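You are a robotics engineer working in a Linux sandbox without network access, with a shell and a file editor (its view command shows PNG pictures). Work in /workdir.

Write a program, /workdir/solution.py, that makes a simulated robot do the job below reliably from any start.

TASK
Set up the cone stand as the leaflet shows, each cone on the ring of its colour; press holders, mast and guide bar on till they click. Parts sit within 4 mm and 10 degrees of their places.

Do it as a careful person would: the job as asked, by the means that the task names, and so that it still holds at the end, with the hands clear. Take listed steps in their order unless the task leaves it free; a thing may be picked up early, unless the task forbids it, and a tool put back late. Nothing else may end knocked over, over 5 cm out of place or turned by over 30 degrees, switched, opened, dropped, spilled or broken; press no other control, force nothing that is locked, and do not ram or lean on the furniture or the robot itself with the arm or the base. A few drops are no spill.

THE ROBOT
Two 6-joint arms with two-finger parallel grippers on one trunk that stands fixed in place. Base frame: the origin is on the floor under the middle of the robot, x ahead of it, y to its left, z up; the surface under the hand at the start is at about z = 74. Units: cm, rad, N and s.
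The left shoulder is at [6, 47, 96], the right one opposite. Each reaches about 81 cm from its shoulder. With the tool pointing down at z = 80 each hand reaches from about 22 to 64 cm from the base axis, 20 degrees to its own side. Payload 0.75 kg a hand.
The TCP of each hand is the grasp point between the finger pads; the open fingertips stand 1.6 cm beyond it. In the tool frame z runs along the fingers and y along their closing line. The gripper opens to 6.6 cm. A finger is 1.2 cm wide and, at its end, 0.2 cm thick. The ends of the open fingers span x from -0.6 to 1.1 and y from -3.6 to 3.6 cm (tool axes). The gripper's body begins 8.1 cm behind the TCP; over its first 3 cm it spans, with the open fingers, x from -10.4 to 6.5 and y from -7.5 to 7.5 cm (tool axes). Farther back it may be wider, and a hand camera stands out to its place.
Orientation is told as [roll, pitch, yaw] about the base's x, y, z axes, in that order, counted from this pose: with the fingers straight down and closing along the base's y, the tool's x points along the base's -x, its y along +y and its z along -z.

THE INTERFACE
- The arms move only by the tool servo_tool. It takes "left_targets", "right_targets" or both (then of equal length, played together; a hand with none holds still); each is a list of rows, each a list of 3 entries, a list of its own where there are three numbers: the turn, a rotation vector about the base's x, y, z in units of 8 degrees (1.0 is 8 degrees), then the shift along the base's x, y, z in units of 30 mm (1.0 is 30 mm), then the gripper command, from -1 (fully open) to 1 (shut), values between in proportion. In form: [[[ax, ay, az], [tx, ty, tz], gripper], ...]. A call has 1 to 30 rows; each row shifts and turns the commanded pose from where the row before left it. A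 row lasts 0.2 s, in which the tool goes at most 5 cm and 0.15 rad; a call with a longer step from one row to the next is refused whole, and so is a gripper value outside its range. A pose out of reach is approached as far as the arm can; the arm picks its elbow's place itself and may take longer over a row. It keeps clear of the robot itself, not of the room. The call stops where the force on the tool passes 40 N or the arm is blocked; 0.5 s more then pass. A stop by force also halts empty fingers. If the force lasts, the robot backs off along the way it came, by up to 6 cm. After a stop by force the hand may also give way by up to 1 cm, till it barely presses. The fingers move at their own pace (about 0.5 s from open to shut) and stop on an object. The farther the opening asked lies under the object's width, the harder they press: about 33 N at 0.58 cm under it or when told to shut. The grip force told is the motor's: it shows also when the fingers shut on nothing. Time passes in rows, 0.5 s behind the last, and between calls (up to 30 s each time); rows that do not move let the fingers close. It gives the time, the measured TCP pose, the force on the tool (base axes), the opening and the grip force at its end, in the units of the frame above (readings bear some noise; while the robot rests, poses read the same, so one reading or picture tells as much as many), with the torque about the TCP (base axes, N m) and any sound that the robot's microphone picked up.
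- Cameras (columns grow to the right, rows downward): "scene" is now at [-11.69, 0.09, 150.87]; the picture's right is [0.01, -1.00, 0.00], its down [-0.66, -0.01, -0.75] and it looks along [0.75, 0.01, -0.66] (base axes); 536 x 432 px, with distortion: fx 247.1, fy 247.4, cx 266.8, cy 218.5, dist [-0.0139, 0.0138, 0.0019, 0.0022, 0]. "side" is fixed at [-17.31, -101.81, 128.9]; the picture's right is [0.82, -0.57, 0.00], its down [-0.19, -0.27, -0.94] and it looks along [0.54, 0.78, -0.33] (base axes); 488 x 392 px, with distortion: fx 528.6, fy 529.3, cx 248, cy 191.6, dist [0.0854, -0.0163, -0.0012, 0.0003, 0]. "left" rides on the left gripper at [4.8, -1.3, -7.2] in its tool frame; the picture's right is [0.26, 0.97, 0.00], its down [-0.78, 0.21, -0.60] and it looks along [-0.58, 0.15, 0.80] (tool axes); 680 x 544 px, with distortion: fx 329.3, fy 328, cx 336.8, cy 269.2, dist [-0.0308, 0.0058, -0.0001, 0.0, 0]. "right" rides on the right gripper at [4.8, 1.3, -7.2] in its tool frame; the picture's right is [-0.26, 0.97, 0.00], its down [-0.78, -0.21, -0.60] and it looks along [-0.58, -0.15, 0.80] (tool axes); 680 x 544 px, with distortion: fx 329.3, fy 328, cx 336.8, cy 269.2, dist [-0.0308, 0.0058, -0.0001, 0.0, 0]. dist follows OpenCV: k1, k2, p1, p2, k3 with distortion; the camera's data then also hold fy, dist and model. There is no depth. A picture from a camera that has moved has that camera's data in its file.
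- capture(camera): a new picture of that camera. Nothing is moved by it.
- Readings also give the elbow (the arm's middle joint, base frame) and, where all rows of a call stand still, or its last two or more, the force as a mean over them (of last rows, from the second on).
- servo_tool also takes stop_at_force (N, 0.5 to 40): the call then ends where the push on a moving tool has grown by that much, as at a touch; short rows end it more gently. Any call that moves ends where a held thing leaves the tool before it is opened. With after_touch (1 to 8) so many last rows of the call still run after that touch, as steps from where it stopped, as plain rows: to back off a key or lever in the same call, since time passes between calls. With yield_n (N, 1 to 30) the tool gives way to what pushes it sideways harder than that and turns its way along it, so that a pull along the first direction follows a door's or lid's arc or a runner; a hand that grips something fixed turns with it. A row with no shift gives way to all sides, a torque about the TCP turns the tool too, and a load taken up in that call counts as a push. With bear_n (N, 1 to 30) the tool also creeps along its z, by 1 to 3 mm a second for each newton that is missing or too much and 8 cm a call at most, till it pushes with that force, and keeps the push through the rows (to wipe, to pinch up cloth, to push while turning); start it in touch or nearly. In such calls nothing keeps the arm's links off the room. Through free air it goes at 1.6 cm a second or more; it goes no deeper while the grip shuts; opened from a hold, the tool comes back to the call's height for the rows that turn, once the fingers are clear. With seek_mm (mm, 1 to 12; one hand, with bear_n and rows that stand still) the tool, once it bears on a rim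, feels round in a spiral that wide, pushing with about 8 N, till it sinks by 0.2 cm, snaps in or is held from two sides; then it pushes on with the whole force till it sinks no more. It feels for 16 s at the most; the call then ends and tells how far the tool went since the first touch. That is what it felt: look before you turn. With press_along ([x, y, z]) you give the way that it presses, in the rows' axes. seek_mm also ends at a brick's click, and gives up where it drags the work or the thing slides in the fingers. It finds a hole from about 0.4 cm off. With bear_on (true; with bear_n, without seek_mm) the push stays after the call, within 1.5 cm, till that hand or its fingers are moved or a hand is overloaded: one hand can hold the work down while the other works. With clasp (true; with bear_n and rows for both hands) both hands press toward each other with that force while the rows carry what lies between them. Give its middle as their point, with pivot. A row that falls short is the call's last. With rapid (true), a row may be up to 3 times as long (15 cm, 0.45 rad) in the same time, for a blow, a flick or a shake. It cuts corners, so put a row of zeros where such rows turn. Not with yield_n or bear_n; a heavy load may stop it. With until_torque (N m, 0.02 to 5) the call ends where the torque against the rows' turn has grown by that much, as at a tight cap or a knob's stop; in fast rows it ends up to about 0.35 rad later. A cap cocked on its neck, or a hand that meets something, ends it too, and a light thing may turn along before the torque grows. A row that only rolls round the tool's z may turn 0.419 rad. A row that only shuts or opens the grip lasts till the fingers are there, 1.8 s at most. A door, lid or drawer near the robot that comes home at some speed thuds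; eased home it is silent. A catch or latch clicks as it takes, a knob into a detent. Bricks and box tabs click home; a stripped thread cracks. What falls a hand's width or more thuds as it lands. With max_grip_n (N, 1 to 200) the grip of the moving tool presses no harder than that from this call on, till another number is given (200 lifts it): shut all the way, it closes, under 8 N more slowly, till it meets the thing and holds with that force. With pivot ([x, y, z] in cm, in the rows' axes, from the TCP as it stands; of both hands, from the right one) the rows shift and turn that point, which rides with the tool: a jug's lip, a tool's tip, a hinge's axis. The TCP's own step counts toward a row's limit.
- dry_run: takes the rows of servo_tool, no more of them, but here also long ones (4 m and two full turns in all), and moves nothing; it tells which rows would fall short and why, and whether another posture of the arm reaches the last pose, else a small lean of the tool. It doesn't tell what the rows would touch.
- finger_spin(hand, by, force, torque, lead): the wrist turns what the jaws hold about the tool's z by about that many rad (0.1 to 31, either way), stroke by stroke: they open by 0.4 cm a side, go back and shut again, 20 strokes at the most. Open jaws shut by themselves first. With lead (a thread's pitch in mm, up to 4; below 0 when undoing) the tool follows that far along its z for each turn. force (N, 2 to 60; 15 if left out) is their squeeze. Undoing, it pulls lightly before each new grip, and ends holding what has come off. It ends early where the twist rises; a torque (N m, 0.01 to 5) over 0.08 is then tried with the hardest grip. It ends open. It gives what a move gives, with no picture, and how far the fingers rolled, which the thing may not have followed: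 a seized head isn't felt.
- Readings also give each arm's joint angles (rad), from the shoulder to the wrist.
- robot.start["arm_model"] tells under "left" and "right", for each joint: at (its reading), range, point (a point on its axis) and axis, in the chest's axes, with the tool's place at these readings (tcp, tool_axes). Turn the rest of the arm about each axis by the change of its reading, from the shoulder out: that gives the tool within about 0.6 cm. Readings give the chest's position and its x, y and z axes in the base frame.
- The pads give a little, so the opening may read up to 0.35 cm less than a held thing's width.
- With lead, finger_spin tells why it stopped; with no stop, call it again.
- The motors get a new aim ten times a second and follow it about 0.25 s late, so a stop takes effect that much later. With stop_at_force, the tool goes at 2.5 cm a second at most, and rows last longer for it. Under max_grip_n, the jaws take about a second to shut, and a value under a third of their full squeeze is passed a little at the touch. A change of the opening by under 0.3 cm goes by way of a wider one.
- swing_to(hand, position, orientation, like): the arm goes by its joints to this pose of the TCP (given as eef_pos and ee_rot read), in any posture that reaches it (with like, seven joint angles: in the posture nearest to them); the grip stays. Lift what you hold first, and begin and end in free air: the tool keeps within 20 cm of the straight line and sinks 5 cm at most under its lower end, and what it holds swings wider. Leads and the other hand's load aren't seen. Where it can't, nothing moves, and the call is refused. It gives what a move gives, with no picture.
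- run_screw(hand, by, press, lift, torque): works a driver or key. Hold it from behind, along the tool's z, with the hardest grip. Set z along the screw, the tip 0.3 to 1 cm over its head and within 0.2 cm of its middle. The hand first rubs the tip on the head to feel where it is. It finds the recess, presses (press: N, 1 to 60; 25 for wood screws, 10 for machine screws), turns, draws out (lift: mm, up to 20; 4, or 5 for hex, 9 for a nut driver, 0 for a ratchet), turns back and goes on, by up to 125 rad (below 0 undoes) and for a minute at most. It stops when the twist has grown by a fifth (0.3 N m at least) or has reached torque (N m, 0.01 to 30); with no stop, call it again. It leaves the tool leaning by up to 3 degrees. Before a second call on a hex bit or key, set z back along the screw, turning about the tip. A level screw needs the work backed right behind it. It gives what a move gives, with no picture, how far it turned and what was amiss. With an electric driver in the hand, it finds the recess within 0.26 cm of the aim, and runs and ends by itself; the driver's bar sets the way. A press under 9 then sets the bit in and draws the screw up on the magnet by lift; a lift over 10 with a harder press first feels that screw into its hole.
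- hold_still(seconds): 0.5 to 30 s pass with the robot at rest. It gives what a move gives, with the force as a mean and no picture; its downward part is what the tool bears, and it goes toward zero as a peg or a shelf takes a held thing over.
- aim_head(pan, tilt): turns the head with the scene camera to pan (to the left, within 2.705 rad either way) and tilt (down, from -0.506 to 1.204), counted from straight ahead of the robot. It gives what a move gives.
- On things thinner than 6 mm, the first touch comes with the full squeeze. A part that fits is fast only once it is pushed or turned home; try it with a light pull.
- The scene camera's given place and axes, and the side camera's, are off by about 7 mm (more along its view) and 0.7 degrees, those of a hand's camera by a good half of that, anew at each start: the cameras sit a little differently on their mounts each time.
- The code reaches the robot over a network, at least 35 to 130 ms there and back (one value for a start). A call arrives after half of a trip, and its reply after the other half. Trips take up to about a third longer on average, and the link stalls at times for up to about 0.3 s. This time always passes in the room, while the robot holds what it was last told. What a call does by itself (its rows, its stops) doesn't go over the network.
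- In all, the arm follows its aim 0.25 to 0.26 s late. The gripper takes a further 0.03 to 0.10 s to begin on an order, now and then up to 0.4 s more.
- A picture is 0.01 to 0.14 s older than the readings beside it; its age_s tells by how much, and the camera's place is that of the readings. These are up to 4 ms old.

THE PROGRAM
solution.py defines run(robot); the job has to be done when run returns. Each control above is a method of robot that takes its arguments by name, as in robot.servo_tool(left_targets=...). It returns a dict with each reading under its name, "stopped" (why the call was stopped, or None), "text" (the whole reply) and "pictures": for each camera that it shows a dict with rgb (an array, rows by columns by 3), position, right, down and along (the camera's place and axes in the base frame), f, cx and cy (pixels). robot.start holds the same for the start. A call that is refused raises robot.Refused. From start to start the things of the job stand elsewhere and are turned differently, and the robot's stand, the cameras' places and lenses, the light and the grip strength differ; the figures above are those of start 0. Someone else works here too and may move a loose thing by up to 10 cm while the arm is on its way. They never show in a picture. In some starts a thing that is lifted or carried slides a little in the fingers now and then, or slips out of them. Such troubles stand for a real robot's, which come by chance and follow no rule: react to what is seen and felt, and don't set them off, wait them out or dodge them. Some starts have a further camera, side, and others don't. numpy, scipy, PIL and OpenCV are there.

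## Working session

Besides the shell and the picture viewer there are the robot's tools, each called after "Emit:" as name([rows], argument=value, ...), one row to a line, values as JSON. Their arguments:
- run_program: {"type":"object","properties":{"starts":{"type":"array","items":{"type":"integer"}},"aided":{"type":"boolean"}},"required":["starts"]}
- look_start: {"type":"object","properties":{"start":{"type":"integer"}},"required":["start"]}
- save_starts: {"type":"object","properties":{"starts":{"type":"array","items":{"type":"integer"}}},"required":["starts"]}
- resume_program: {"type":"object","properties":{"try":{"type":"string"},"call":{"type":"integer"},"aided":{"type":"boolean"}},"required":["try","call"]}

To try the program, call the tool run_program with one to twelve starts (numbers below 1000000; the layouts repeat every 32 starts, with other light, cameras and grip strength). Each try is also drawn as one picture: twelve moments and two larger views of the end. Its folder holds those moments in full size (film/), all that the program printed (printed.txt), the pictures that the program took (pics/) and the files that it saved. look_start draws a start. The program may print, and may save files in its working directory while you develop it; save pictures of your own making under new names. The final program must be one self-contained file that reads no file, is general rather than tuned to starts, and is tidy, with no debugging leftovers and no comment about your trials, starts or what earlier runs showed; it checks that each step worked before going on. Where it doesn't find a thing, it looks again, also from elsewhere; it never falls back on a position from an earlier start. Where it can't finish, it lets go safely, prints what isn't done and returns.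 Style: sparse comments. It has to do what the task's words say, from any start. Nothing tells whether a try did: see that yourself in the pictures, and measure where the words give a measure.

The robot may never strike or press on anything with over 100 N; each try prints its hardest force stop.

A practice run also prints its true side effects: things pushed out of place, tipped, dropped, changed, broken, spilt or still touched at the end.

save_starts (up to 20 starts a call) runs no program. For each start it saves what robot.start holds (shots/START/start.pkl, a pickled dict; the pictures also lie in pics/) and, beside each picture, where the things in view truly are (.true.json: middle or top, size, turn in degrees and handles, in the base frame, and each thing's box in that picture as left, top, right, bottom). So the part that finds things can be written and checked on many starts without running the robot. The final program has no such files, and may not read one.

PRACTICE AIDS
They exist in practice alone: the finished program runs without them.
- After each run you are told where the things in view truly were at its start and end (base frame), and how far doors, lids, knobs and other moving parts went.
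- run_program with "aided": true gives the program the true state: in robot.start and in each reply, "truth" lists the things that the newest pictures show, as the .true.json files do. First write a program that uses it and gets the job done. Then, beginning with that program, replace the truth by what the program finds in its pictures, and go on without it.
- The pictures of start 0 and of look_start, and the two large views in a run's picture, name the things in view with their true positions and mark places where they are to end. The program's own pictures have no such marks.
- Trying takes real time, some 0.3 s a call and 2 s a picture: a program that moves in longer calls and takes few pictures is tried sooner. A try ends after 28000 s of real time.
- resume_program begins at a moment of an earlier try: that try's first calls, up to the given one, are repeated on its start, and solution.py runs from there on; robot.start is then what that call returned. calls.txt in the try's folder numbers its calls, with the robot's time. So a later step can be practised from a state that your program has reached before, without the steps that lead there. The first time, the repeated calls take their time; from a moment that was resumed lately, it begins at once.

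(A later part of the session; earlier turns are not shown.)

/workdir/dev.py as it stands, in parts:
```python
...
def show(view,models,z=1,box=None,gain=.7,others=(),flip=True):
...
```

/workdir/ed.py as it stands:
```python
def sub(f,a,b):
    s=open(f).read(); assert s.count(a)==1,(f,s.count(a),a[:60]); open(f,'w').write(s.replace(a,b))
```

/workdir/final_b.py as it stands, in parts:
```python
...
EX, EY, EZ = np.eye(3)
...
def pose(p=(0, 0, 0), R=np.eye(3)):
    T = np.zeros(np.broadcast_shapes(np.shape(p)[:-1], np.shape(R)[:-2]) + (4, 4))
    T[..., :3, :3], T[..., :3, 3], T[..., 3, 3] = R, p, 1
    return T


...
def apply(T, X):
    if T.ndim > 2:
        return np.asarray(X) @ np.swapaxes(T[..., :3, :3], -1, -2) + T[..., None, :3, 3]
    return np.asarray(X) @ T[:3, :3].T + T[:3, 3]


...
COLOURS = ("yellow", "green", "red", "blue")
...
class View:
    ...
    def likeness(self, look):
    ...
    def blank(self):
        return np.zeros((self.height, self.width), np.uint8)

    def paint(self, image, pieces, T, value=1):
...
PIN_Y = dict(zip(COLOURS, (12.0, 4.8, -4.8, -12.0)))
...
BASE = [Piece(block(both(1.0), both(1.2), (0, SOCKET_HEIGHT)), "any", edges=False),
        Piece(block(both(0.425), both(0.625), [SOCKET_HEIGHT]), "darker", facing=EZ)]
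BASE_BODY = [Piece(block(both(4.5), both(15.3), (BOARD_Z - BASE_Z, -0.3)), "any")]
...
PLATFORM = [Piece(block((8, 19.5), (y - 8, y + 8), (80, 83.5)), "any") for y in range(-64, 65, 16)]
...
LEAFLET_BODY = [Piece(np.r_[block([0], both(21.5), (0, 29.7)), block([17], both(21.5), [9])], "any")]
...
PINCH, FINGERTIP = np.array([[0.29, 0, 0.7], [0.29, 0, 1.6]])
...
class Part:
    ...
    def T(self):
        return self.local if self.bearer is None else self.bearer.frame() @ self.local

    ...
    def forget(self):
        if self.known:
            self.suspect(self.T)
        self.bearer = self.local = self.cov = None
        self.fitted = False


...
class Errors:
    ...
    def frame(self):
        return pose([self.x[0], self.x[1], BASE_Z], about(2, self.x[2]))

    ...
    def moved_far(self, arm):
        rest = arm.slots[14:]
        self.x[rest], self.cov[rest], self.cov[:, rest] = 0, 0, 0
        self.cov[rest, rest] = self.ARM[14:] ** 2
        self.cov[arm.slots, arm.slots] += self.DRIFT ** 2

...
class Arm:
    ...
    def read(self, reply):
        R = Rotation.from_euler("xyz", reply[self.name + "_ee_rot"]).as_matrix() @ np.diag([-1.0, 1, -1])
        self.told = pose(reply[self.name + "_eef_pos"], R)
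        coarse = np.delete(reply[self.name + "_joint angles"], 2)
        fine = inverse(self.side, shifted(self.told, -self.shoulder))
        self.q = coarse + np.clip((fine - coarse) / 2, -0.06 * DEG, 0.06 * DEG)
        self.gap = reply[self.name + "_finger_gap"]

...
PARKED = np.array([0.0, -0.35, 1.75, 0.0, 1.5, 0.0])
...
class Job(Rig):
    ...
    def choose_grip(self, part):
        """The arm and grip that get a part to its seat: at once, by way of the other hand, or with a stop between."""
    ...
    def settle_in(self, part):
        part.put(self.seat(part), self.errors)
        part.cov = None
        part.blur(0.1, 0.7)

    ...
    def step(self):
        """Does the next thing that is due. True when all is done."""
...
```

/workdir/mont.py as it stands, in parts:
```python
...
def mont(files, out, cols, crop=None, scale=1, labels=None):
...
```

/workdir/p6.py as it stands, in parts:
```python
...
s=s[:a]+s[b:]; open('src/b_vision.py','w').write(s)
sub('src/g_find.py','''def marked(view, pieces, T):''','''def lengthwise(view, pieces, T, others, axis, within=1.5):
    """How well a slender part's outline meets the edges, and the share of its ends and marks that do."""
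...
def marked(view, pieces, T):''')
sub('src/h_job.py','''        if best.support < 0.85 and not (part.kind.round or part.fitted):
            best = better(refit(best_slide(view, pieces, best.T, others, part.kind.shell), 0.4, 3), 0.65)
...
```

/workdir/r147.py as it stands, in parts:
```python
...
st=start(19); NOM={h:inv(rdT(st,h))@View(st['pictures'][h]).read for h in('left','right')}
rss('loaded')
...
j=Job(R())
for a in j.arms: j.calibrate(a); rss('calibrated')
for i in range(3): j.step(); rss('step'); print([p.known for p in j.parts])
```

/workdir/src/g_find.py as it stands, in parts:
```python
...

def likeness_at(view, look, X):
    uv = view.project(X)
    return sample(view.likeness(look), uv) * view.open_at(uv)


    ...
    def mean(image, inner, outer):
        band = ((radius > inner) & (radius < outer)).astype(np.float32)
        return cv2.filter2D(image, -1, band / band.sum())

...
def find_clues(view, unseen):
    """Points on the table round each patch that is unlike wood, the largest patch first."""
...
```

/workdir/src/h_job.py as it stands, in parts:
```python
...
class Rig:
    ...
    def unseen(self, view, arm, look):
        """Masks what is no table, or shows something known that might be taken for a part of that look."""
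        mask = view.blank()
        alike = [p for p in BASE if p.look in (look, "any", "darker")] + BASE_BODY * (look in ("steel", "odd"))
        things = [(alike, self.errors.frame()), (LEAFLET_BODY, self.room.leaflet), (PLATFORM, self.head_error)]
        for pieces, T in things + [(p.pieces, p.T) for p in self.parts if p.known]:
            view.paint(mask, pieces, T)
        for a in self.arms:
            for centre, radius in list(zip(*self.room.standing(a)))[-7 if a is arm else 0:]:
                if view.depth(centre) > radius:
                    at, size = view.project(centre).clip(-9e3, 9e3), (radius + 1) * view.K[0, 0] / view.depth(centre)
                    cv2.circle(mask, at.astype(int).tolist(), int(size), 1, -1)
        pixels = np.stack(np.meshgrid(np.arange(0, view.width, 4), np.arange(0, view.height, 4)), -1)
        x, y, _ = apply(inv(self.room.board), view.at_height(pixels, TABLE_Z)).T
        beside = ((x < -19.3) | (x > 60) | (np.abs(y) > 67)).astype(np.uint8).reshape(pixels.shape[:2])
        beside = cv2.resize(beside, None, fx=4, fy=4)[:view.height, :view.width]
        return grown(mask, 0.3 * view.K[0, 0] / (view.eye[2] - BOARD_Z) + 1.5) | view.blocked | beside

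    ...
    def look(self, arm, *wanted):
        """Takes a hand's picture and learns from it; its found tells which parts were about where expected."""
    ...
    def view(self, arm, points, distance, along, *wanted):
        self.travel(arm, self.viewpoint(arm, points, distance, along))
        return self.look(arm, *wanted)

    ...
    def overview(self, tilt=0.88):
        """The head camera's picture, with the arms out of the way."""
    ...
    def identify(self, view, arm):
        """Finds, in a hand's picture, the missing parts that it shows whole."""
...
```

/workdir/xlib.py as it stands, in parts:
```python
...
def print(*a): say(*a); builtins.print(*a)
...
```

View /workdir/v/a.png

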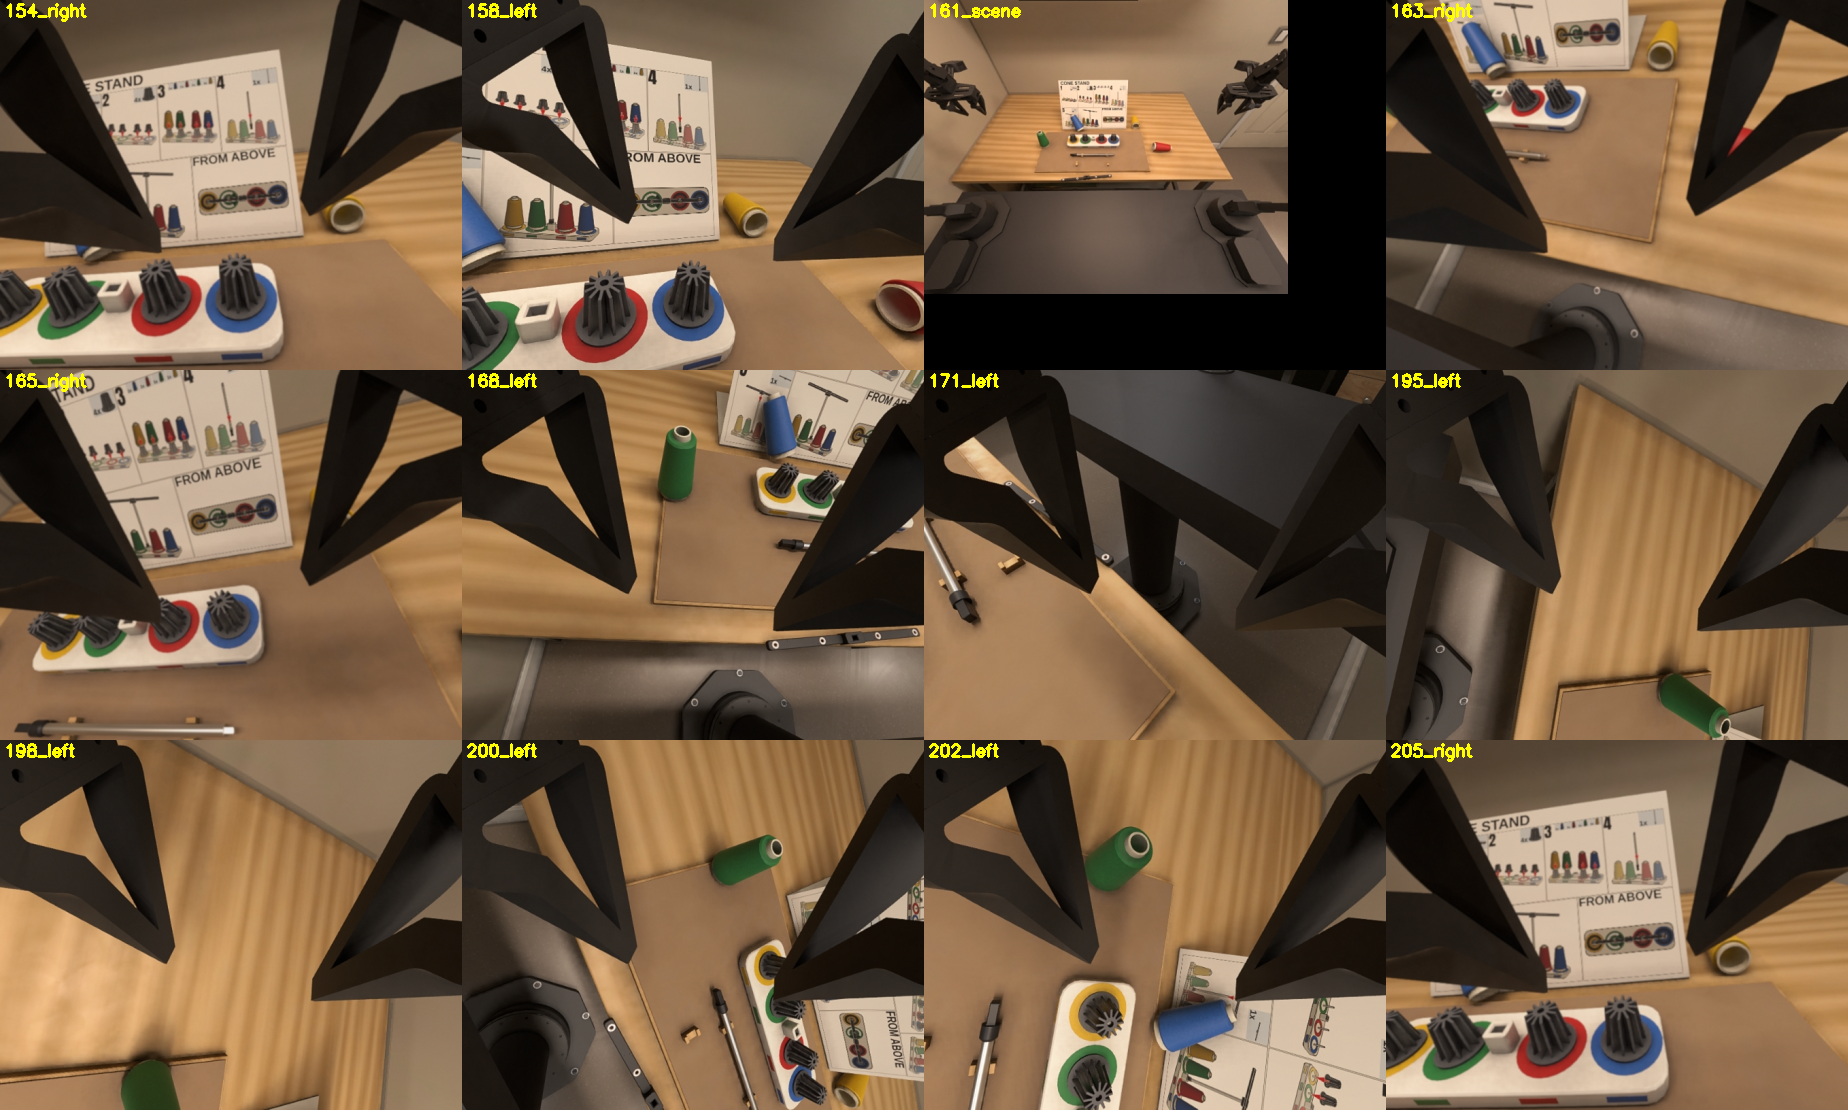

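```bash
cd /workdir && python3 - <<'EOF'
from ed import sub
sub('src/g_find.py','''def likeness_at(view, look, X):''','''def leaflet_mask(view, T, look):
    """Masks the leaflet, but not round patches of that look which are too big to be printed on it."""
    mask = view.paint(view.blank(), LEAFLET_BODY, T)
    scale = min(view.K[0, 0] / np.linalg.norm(apply(T, 4 * EZ) - view.eye), 20)
    for name in {"odd": COLOURS + ("dark",), "steel": ()}.get(look, [look]):
        patches = ((view.likeness(name) > 0.5) & (view.blocked == 0)).astype(np.uint8)
        cores = cv2.distanceTransform(cv2.medianBlur(patches, 3), cv2.DIST_L2, 3) > 1.3 * scale
        mask[cv2.distanceTransform((~cores).astype(np.uint8), cv2.DIST_L2, 3) < 2.8 * scale] = 0
    return mask


def likeness_at(view, look, X):''')
sub('src/h_job.py','''        mask = view.blank()
        alike = [p for p in BASE if p.look in (look, "any", "darker")] + BASE_BODY * (look in ("steel", "odd"))
        things = [(alike, self.errors.frame()), (LEAFLET_BODY, self.room.leaflet), (PLATFORM, self.head_error)]
''','''        mask = leaflet_mask(view, self.room.leaflet, look)
        alike = [p for p in BASE if p.look in (look, "any", "darker")] + BASE_BODY * (look in ("steel", "odd"))
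        things = [(alike, self.errors.frame()), (PLATFORM, self.head_error)]
''')
EOF
cat > r157.py <<'EOF'
src=open('r147.py').read().split("for i in range(3): j.step()")[0].replace("def rss(t): print","def rss(t): return; print")
import sys; sys.argv=['', '035_start157']; exec(src)
j.step(); j.robot.queue=[f for f in files if int(f.split('/')[-1][:3]) in (20,22,25,28,30,34,37)]
def feed(n):
    f=[f for f in files if int(f.split('/')[-1][:3])==n][0]; j.robot.queue=[f]; cam=f[:-5].split('_')[-1]
    if cam=='scene':
        for a in j.arms: a.q=PARKED.copy()
        return j.overview()
    arm=getattr(j,cam); arm.other.q=PARKED.copy(); j.errors.moved_far(arm); v=j.look(arm); j.identify(v,arm); return v
for n in (22,25,28,30,34,37): feed(n)
print([p.known for p in j.parts]); print('base',j.errors.x[:2],'leaflet',j.room.leaflet[:3,3])
for h,y in zip(j.holders,PIN_Y.values()): h.seat=pose(y*EY); j.settle_in(h); h.fitted=True
blue=j.cones[3]; blue.forget(); blue.hint=None; ims=[]
s=feed(161); u=j.unseen(s,None,'odd'); print('clues',[c.mean(0) for c in find_clues(s,u)])
im=show(s,[],1.2,flip=False); im[cv2.resize(u,im.shape[1::-1])>0]//=3; ims.append(im)
for n in (163,168,202,158,200):
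    blue.forget(); blue.hint=None; v=feed(n)
    print(n,v.base,blue.known and (apply(blue.T,[0,0,5.3]),blue.T[:3,2]),blue.hint is not None)
    if blue.known:
        j.room.unsure=False; c=j.choose_grip(blue); print('   grip',c and (round(c[0],1),c[1].name,apply(c[2],PINCH),(blue.T@c[2])[:3,2]))
    im=show(v,[(blue.pieces,blue.T)] if blue.known else [],.95); T=blue.local; blue.forget(); u=j.unseen(v,None,'blue'); im[cv2.resize(u[::-1,::-1],im.shape[1::-1])>0]//=2; ims.append(im)
mont(ims,'v/a.png',3)
EOF
OMP_NUM_THREADS=1 timeout 500 python3 r157.py 2>&1 | tail -16 | sed 's/array//g' | cut -c1-250
```

```text
[True, True, True, True, True, True, True, True, True, True]
base [53.23  5.98] leaflet [66.87  5.5  74.01]
clues [([68.58, 18.22, 77.3 ]), ([ 72.32, -12.29,  77.3 ]), ([72.81, -4.69, 77.3 ]), ([67.84,  4.95, 77.3 ]), ([30.37, 31.64, 77.3 ]), ([ 30.73, -21.79,  77.3 ])]
163 True (([66.88, 18.25, 79.55]), ([0.5 , 0.45, 0.74])) True
   grip (np.float64(2.0), 'left', ([0. , 0. , 3.5]), ([ 0.37, -0.21, -0.9 ]))
168 True (([66.67, 16.98, 79.65]), ([0.58, 0.45, 0.68])) True
   grip (np.float64(3.5), 'left', ([0., 0., 5.]), ([ 0.49, -0.35, -0.8 ]))
202 True (([66.27, 17.27, 79.88]), ([0.54, 0.48, 0.7 ])) True
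   grip (np.float64(4.2), 'left', ([0. , 0. , 6.5]), ([ 0.53, -0.37, -0.77]))
158 True False True
200 True False False
```

```bash
cd /workdir && md5sum solution.py final_b.py && wc -l src/*.py && diff -r src src_old11 | head -80; cat mk.sh; cat r157.py
```

```text
257600b5cc49cfb3779a7c9b6bc0592d  solution.py
257600b5cc49cfb3779a7c9b6bc0592d  final_b.py
    82 src/a_math.py
   312 src/b_vision.py
   140 src/c_models.py
   136 src/c_parts.py
   284 src/d_arm.py
   118 src/e_space.py
   205 src/f_plan.py
   276 src/g_find.py
   330 src/h_job.py
   481 src/i_job.py
  2364 total
diff -r src/a_math.py src_old11/a_math.py
11d10
< from scipy.spatial.distance import cdist
38a38,44
> 
> 
> def turn_onto(a, b):
>     axis = np.cross(a, b)
>     if np.linalg.norm(axis) < 1e-9:
>         axis = np.cross(a, EX if abs(a[0]) < 0.9 else EY) * 1e-6
>     return turn(unit(axis * 1e6) * angle(a, b))
diff -r src/b_vision.py src_old11/b_vision.py
205,207c205,206
<             inward, rim = unit(inner[rows] - outer[rows]), max(9, 0.25 * inner[rows, 0].std(0).min())
<             deeper = np.maximum(*(sample(view.likeness(look), inner[rows] + depth * inward) for depth in (9, rim)))
<             g = np.maximum(inside(look), deeper * (0.35 + 0.25 * inside("steel"))) * (1 - 0.85 * outside(look))
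---
>             deeper = sample(view.likeness(look), 3 * inner[rows] - 2 * outer[rows])
>             g = np.maximum(inside(look), 0.6 * deeper * inside("steel")) * (1 - 0.85 * outside(look))
diff -r src/d_arm.py src_old11/d_arm.py
105,106c105
<     body = [[x, y, -8.9, 1.8, 0.8] for x in both(1.4) for y in (-6.2, -3.2, 3.2, 6.2)]
<     body += [[0, 0, z, 3.4, 0.9] for z in (-10, -13, -17, -21)]
---
>     body = [[x, y, -8.9, 1.8, 0.8] for x in both(1.4) for y in (-6.2, -3.2, 3.2, 6.2)] + [[0, 0, z, 3.4, 0.9] for z in (-10, -13, -17, -21)]
diff -r src/e_space.py src_old11/e_space.py
33,34c33,34
<     gaps = [(cdist(some, B) - others).min(1) for some in np.array_split(flat, len(flat) // 4000 + 1)]
<     return (np.concatenate(gaps).reshape(A.shape[:-1]) - radii).min(-1)
---
>     squares = (flat ** 2).sum(1)[:, None] - 2 * flat @ B.T + (B ** 2).sum(1)
>     return ((np.sqrt(np.maximum(squares, 0)) - others).min(1).reshape(A.shape[:-1]) - radii).min(-1)
diff -r src/g_find.py src_old11/g_find.py
13,23d12
< def leaflet_mask(view, T, look):
<     """Masks the leaflet, but not round patches of that look which are too big to be printed on it."""
<     mask = view.paint(view.blank(), LEAFLET_BODY, T)
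<     scale = min(view.K[0, 0] / np.linalg.norm(apply(T, 4 * EZ) - view.eye), 20)
<     for name in {"odd": COLOURS + ("dark",), "steel": ()}.get(look, [look]):
<         patches = ((view.likeness(name) > 0.5) & (view.blocked == 0)).astype(np.uint8)
<         cores = cv2.distanceTransform(cv2.medianBlur(patches, 3), cv2.DIST_L2, 3) > 1.3 * scale
<         mask[cv2.distanceTransform((~cores).astype(np.uint8), cv2.DIST_L2, 3) < 2.8 * scale] = 0
<     return mask
< 
< 
128,158d116
< def coverage(view, cone):
<     """Gives a measure (square cm) of how well a pose near the cone's covers what has its colour."""
<     small, cut = view.patch(cone.middle, 14, 7)
<     evidence = cut((view.likeness(cone.look) * 1.35 - 0.35) * (view.blocked == 0)) / 7 ** 2
<     thread, foot = cone.pieces[:2]
< 
<     def cover(T):
<         shape = small.paint(small.blank(), [thread], T)
<         if apply(inv(T), view.eye)[2] < 0:
<             small.paint(shape, [foot], T, 0)
<         return np.sum(evidence * shape)
< 
<     return cover
< 
< 
< def swung(T, pinch, swing):
<     """A held part's pose after it has turned between the pads."""
<     return pinch @ pose(R=about(1, swing * DEG)) @ inv(pinch) @ T
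< 
< 
< def likely_holds(T, pinch, cover):
<     """The few poses to which a cone is most likely to have slid and swung between the pads."""
<     across, height, chosen = unit(np.cross(T[:3, 2], pinch[:3, 1])), apply(inv(T), pinch[:3, 3])[2], []
<     holds = [swung(shifted(T, (height - z) * T[:3, 2] + aside * across), pinch, swing)
<              for z in np.arange(0.5, 11.1, 0.75) for aside in (-0.9, 0, 0.9) for swing in range(-56, 57, 8)]
<     for hold in sorted(holds, key=cover, reverse=True)[:60]:
<         if len(chosen) < 4 and all(np.linalg.norm(between(hold, other) * [1, 1, 1, 6, 6, 6]) > 1.7 for other in chosen):
<             chosen.append(hold)
<     return chosen
< 
< 
193,194c151
<             sizes = 0.5, 1.25 + 0.3 / np.ptp(piece.points[:, 0])
<             inner, outer = (view.project(apply(T, middle + k * (piece.points - middle))) for k in sizes)
#!/bin/bash
# mk.sh -> traced build; mk.sh final -> plain build
if [ "$1" = final ]; then cat src/*.py > solution.py; else cat src/*.py xlib.py $1 > solution.py; fi
python3 -c "import ast;ast.parse(open('solution.py').read())"
src=open('r147.py').read().split("for i in range(3): j.step()")[0].replace("def rss(t): print","def rss(t): return; print")
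import sys; sys.argv=['', '035_start157']; exec(src)
j.step(); j.robot.queue=[f for f in files if int(f.split('/')[-1][:3]) in (20,22,25,28,30,34,37)]
def feed(n):
    f=[f for f in files if int(f.split('/')[-1][:3])==n][0]; j.robot.queue=[f]; cam=f[:-5].split('_')[-1]
    if cam=='scene':
        for a in j.arms: a.q=PARKED.copy()
        return j.overview()
    arm=getattr(j,cam); arm.other.q=PARKED.copy(); j.errors.moved_far(arm); v=j.look(arm); j.identify(v,arm); return v
for n in (22,25,28,30,34,37): feed(n)
print([p.known for p in j.parts]); print('base',j.errors.x[:2],'leaflet',j.room.leaflet[:3,3])
for h,y in zip(j.holders,PIN_Y.values()): h.seat=pose(y*EY); j.settle_in(h); h.fitted=True
blue=j.cones[3]; blue.forget(); blue.hint=None; ims=[]
s=feed(161); u=j.unseen(s,None,'odd'); print('clues',[c.mean(0) for c in find_clues(s,u)])
im=show(s,[],1.2,flip=False); im[cv2.resize(u,im.shape[1::-1])>0]//=3; ims.append(im)
for n in (163,168,202,158,200):
    blue.forget(); blue.hint=None; v=feed(n)
    print(n,v.base,blue.known and (apply(blue.T,[0,0,5.3]),blue.T[:3,2]),blue.hint is not None)
    if blue.known:
        j.room.unsure=False; c=j.choose_grip(blue); print('   grip',c and (round(c[0],1),c[1].name,apply(c[2],PINCH),(blue.T@c[2])[:3,2]))
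    im=show(v,[(blue.pieces,blue.T)] if blue.known else [],.95); T=blue.local; blue.forget(); u=j.unseen(v,None,'blue'); im[cv2.resize(u[::-1,::-1],im.shape[1::-1])>0]//=2; ims.append(im)
mont(ims,'v/a.png',3)
```

```bash
cd /workdir && cat src/g_find.py
```

```text
# ---------------------------------------------------------------- finding things anywhere in a picture

BOARD_COLOUR = np.array([175, 140, 106])
LACKS = {"yellow": (-0.15, -0.05, 1), "green": (1, 0.5, 0.92), "red": (0.15, 0.93, 1), "blue": (1, 0.58, 0.08)}


def grown(mask, pixels):
    return cv2.dilate(mask, cv2.getStructuringElement(cv2.MORPH_ELLIPSE, (2 * int(pixels) + 1,) * 2))


def leaflet_mask(view, T, look):
    """Masks the leaflet, but not round patches of that look which are too big to be printed on it."""
    mask = view.paint(view.blank(), LEAFLET_BODY, T)
    scale = min(view.K[0, 0] / np.linalg.norm(apply(T, 4 * EZ) - view.eye), 20)
    for name in {"odd": COLOURS + ("dark",), "steel": ()}.get(look, [look]):
        patches = ((view.likeness(name) > 0.5) & (view.blocked == 0)).astype(np.uint8)
        cores = cv2.distanceTransform(cv2.medianBlur(patches, 3), cv2.DIST_L2, 3) > 1.3 * scale
        mask[cv2.distanceTransform((~cores).astype(np.uint8), cv2.DIST_L2, 3) < 2.8 * scale] = 0
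    return mask


def likeness_at(view, look, X):
    uv = view.project(X)
    return sample(view.likeness(look), uv) * view.open_at(uv)


def guess_base(view):
    """The pose in which the base's four colour rings, each with white round it, best match the picture."""
    step = 0.4
    xs, ys = np.arange(24, 82, step), np.arange(-45, 45, step)
    grid = np.stack([*np.meshgrid(xs, ys, indexing="ij"), np.full((len(xs), len(ys)), BASE_Z)], -1)
    plan, radius = np.log(sample(view.rgb, view.project(grid)) + 6), np.hypot(*np.mgrid[-11:12, -11:12]) * step

    def mean(image, inner, outer):
        band = ((radius > inner) & (radius < outer)).astype(np.float32)
        return cv2.filter2D(image, -1, band / band.sum())

    lack = mean(plan, 3.7, 4.4) - mean(plan, 2.4, 3.1)
    white = mean(likeness_at(view, "white", grid), 3.7, 4.4) * soft(np.linalg.norm(lack, axis=-1), 0.02, 0.15)
    rings = {colour: white * soft(unit(lack) @ unit(np.array(LACKS[colour])), 0.85, 0.97) for colour in COLOURS}
    best = 1.1, None
    for yaw in np.arange(-180, 180, 2) * DEG:
        total = sum(np.roll(rings[colour], np.round([y * np.sin(yaw) / step, -y * np.cos(yaw) / step]).astype(int), (0, 1))
                    for colour, y in PIN_Y.items())
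        total = cv2.GaussianBlur(total, (0, 0), 1.5)
        if total.max() > best[0]:
            best = total.max(), pose(grid.reshape(-1, 3)[total.argmax()], about(2, yaw))
    return best[1]


def colour_gain(view, board):
    """Gains that give the bare board its usual colour in this camera."""
    uv = view.project(apply(board, block(np.arange(-13, 14.0), np.r_[-29:-16, 17:30], [0])))
    uv = uv[view.open_at(uv)]
    if len(uv) < 100:
        return view.gain
    colours = sample(view.rgb, uv[None])[0]
    colours = colours[np.abs(np.log(colours + 6) - np.median(np.log(colours + 6), 0)).max(1) < 0.2]
    return view.gain * BOARD_COLOUR / np.median(colours, 0) if len(colours) > 60 else view.gain


def find_board(view, base):
    """The board that the base stands on."""
    T = base @ pose([-5.5, 0, BOARD_Z - BASE_Z])
    fit = fit_model(view, BOARD, T, spread((2, 2, 0.05), (0.1, 0.1, 3)), [(BASE_BODY, base)], (12, 8, 5, 3, 2))
    return fit.T if fit.support > 0.6 and np.linalg.norm(between(T, fit.T)[:3]) > 2 else T


def find_leaflet(view, board):
    """The leaflet's pose, by its white face against the table."""
    x, y, yaw = (a.ravel() for a in np.meshgrid(np.arange(12, 45, 1.5), np.arange(-30, 31, 1.5), np.arange(-40, 41, 5) * DEG))
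    T = board @ pose(np.c_[x, y, np.full(len(x), TABLE_Z - BOARD_Z)], about(2, yaw) @ about(1, LEAFLET_LEAN))
    rim = lambda d: np.r_[block([0], np.linspace(-18, 18, 7), (d, 29.7 - d)), block([0], both(21 - d), (4, 11, 18, 25))]
    inside, outside = (likeness_at(view, "white", apply(T, rim(d))).mean(1) for d in (1, -2))
    best = np.argmax(inside - outside)
    if inside[best] - outside[best] < 0.2:
        raise Trouble("the leaflet wasn't found")
    return fit_model(view, LEAFLET, T[best], spread((2, 2, 0.1), (0.3, 1, 5)), (), (6, 4, 2)).T


def filled(view, pieces, T, others):
    """How much of a model's visible face has its look."""
    X, _, K = outline(view, pieces, T, others)
    shares = []
    for k in np.unique(K):
        look = pieces[k].look
        if look in COLOURS + ("dark",):
            inner = apply(T, 0.6 * X[K == k] + 0.4 * pieces[k].points.mean(0))
            inner = inner[in_sight(view, inner, [([p for p in pieces if p.look != look], T), *others])]
            shares += list(sample(view.likeness(look), view.project(inner)[None])[0]) if len(inner) else []
    return np.mean(shares) if len(shares) > 8 else 0.5


def hub_shown(view, T, others):
    """How much of the outline of the bar's hub meets an edge; it tells which side is up."""
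    X, N, K = outline(view, BAR, T, others)
    if np.sum(K == 0) < 25:
        return np.nan
    offset, quality = find_edges(view, BAR, K, view.project(apply(T, X)), N, 2)
    return np.mean(((quality > 0.15) & (np.abs(offset) < 1.2))[K == 0])


def lengthwise(view, pieces, T, others, axis, within=1.5):
    """How well a slender part's outline meets the edges, and the share of its ends and marks that do."""
    X, N, K = outline(view, pieces, T, others)
    if len(X) < 10:
        return 0, np.nan
    uv = view.project(apply(T, X))
    offset, quality = find_edges(view, pieces, K, uv, N, int(within) + 1)
    met = (quality > 0.15) & (np.abs(offset) < within + np.array([p.shiny for p in pieces])[K])
    across = np.abs((unit(view.project(apply(T, X + axis)) - uv) * N).sum(1)) > 0.6
    marks = across | np.array([np.ptp(p.points @ axis) < 3.5 for p in pieces])[K]
    return (met - 0.5) @ (1 + 2 * marks), met[marks].mean() if marks.sum() >= 12 else np.nan


def likely_slides(view, pieces, T, others, axis):
    """The few places along its own length at which a slender part is most likely to be."""
    slides = np.arange(-8, 8.1, 0.25)
    worth, chosen = np.array([lengthwise(view, pieces, T @ pose(d * axis), others, axis, 4)[0] for d in slides]), []
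    for d in slides[np.argsort(-worth)]:
        if len(chosen) < 3 and all(abs(d - other) > 1.1 for other in chosen):
            chosen.append(d)
    return [T @ pose(d * axis) for d in chosen]


def coverage(view, cone):
    """Gives a measure (square cm) of how well a pose near the cone's covers what has its colour."""
    small, cut = view.patch(cone.middle, 14, 7)
    evidence = cut((view.likeness(cone.look) * 1.35 - 0.35) * (view.blocked == 0)) / 7 ** 2
    thread, foot = cone.pieces[:2]

    def cover(T):
        shape = small.paint(small.blank(), [thread], T)
        if apply(inv(T), view.eye)[2] < 0:
            small.paint(shape, [foot], T, 0)
        return np.sum(evidence * shape)

    return cover


def swung(T, pinch, swing):
    """A held part's pose after it has turned between the pads."""
    return pinch @ pose(R=about(1, swing * DEG)) @ inv(pinch) @ T


def likely_holds(T, pinch, cover):
    """The few poses to which a cone is most likely to have slid and swung between the pads."""
    across, height, chosen = unit(np.cross(T[:3, 2], pinch[:3, 1])), apply(inv(T), pinch[:3, 3])[2], []
    holds = [swung(shifted(T, (height - z) * T[:3, 2] + aside * across), pinch, swing)
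             for z in np.arange(0.5, 11.1, 0.75) for aside in (-0.9, 0, 0.9) for swing in range(-56, 57, 8)]
    for hold in sorted(holds, key=cover, reverse=True)[:60]:
        if len(chosen) < 4 and all(np.linalg.norm(between(hold, other) * [1, 1, 1, 6, 6, 6]) > 1.7 for other in chosen):
            chosen.append(hold)
    return chosen


def foot_shown(view, T, others):
    """Above 0 if the mast's dark foot shows at the end where T has it, below 0 if it must be at the other."""
    votes = 0
    for sign, S in ((1, T), (-1, T @ END_FOR_END)):
        X = apply(S, np.r_[1.4:3.1:0.4, 5:7.1:0.5][:, None] * EZ)
        if view.depth(X).min() > 3 and in_sight(view, X, others).all():
            end, tube = np.median(sample(view.likeness("level"), view.project(X).reshape(2, -1, 2)), 1)
            votes += sign * np.clip(tube - end - 0.35, -0.4, 0.4)
    return votes


def foot_turn(view, T, others):
    """How far the mast is turned about its own axis from T. Its oblong foot shows that only aslant from the collar."""
    if not 0.45 < unit(apply(inv(T), view.eye))[2] < 0.9:
        return 0
    foot, turns, scores = MAST[:2], np.arange(0, 180, 6) * DEG, []
    for S in T @ pose(R=about(2, turns)):
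        cov = moved_cov(np.linalg.inv(spread(0.25, (1, 1, 2), S[:3, :3])), -FOOT_LENGTH * S[:3, 2])
        S = fit_model(view, foot, S, np.linalg.inv(cov), others, (7, 4, 2)).T
        X, N, K = outline(view, foot, S, others, 2.0)
        if np.sum(K == 0) < 24 or np.sum(K == 1) < 10:
            return 0
        offset, quality = find_edges(view, foot, K, view.project(apply(S, X)), N, 3)
        scores.append(np.mean(((quality > 0.15) * np.exp(-(offset - np.median(offset[K == 1])) ** 2 / 1.3))[K == 0]))
    scores = np.array(scores) - 0.08 * (np.abs(np.sin(turns)) > 0.4)
    return np.angle(np.exp((scores - scores.max()) / 0.025 + 2j * turns).sum()) / 2 if scores.max() > 0.68 else 0


def marked(view, pieces, T):
    """From -1 to 1: whether the holes that face the camera show."""
    shown = []
    for piece in pieces:
        if piece.look == "darker":
            middle = piece.points.mean(0)
            sizes = 0.5, 1.25 + 0.3 / np.ptp(piece.points[:, 0])
            inner, outer = (view.project(apply(T, middle + k * (piece.points - middle))) for k in sizes)
            if unit(view.eye - apply(T, middle)) @ T[:3, :3] @ piece.facing > 0.3 and view.open_at(outer).all():
                inner, outer = (sample(view.likeness("level"), uv[None]).mean() for uv in (inner, outer))
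                shown.append(2 * soft(outer - inner, 0.05, 0.3) - 1)
    return np.mean(shown) if shown else 0.0


def resting(room, part, R, eye, sight):
    """The pose with this turn in which the part has its middle on a line of sight and lies on the ground."""
    P, height = (np.concatenate([p.points for p in part.pieces]) - part.kind.middle) @ R.T, BOARD_Z + 2
    for _ in range(3):
        middle = eye + sight * (height - eye[2]) / min(sight[2], -1e-3)
        height = (room.ground(middle + P) - P[:, 2]).max()
    middle = eye + sight * (height - eye[2]) / min(sight[2], -1e-3)
    return pose(middle - R @ part.kind.middle, R)


def match_shape(view, room, part, evidence, spot):
    """The poses, with their likings, in which a part that rests near a spot best covers the evidence."""
    kind = part.kind
    body = [p for p in part.pieces if p.facing is None and p.look != "grey"]
    small, cut = view.patch(spot, 1.05 * kind.length + 1, min(45 / kind.length + 1.5, 7))
    evidence = cut(evidence)
    placed = lambda R, pixel: resting(room, part, R, view.eye, small.rays(pixel)[0])

    def match(R, liking, pixel):
        shape = cv2.erode(small.paint(small.blank(), body, placed(R, pixel)), np.ones((2, 2)))
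        u, v, w, h = cv2.boundingRect(shape)
        if not w:
            return -np.inf, 0, R, liking, pixel
        sums = cv2.matchTemplate(evidence, shape[v:v + h, u:u + w].astype(np.float32), cv2.TM_CCORR)
        _, most, _, at = cv2.minMaxLoc(sums)
        return most * liking, most / shape.sum(), R, liking, pixel + np.array(at) - [u, v]

    score, chosen = lambda trial: trial[0], []
    for trial in sorted((match(R, liking, small.project(spot)) for R, liking in kind.rests), key=score, reverse=True):
        alike = sum(abs(trial[2][2, 2] - other[2][2, 2]) < 0.02 for other in chosen)
        if (len(chosen) < 5 or alike < 3) and all(kind.differ(trial[2], other[2]) > 0.24 for other in chosen):
            chosen.append(trial)
    if not kind.round:
        places = lambda R, pixel: small.project(apply(placed(R, pixel), kind.shell[3:17:2, :3]))
        chosen = [max((match(R, liking, place) for place in places(R, pixel)), key=score) for _, _, R, liking, pixel in chosen]
    chosen = [max((match(about(2, a * DEG) @ R, liking, pixel) for a in (-3.5, -1.7, 0, 1.7, 3.5)), key=score)
              for _, _, R, liking, pixel in chosen]
    most = max(map(score, chosen))
    return [(placed(R, pixel), liking) for covered, share, R, liking, pixel in chosen if covered > 0.7 * most and share > 0.25]


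def find_part(view, room, part, others, unseen, count=1):
    """Fits of a part wherever it lies in the picture, best first. unseen masks what tells nothing."""
    kind, found = part.kind, []
    evidence = (view.likeness(part.look) * 1.7 - 0.7) * (unseen == 0)
    scale = view.K[0, 0] / (view.eye[2] - BOARD_Z)
    peaks = cv2.GaussianBlur(evidence, (0, 0), kind.width * scale / 4)
    for _ in range(count + 3):
        _, most, _, at = cv2.minMaxLoc(peaks)
        if most < 0.25 or sum(fit.support > 0.65 for fit in found) >= count:
            break
        fits = []
        for T, liking in match_shape(view, room, part, evidence, view.at_height(at, BOARD_Z + kind.width / 2)[0]):
            cov = moved_cov(np.linalg.inv(spread((1, 1, 0.4 if kind.round else 1), 7)), -T[:3, :3] @ kind.middle)
            fit = fit_model(view, part.pieces, T, np.linalg.inv(cov), others, (np.clip(scale, 4, 14), 5, 3, 2, 2))
            if fit.count > 12 and fit.support > 0.45 and filled(view, part.pieces, fit.T, others) > 0.45:
                liking *= 0.5 if kind is MAST_KIND and foot_shown(view, fit.T, others) < 0 else 1
                fits.append(((fit.support + 0.1 * marked(view, part.pieces, fit.T)) * liking * fit.count ** 0.3, fit))
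        cv2.circle(peaks, at, int(max(kind.width, 5) * scale * 0.6), 0, -1)
        if fits:
            found.append(max(fits, key=lambda pair: pair[0])[1])
            taken = grown(view.paint(view.blank(), part.pieces, found[-1].T), 0.5 * scale + 1) > 0
            peaks[taken], evidence[taken] = 0, np.minimum(evidence[taken], 0)
    return sorted(found, key=lambda fit: -fit.support * fit.count ** 0.3)


def find_clues(view, unseen):
    """Points on the table round each patch that is unlike wood, the largest patch first."""
    odd = cv2.morphologyEx(((view.likeness("odd") > 0.5) & (unseen == 0)).astype(np.uint8), cv2.MORPH_CLOSE, np.ones((3, 3)))
    _, labels, stats, _ = cv2.connectedComponentsWithStats(odd)
    clues = []
    for k in 1 + np.argsort(-stats[1:, cv2.CC_STAT_AREA]):
        pixels = np.argwhere(labels == k)[:, ::-1]
        if len(pixels) >= 14:
            clues.append(view.at_height(pixels[np.random.default_rng(0).permutation(len(pixels))[:24]], BOARD_Z + 2))
    return clues
```

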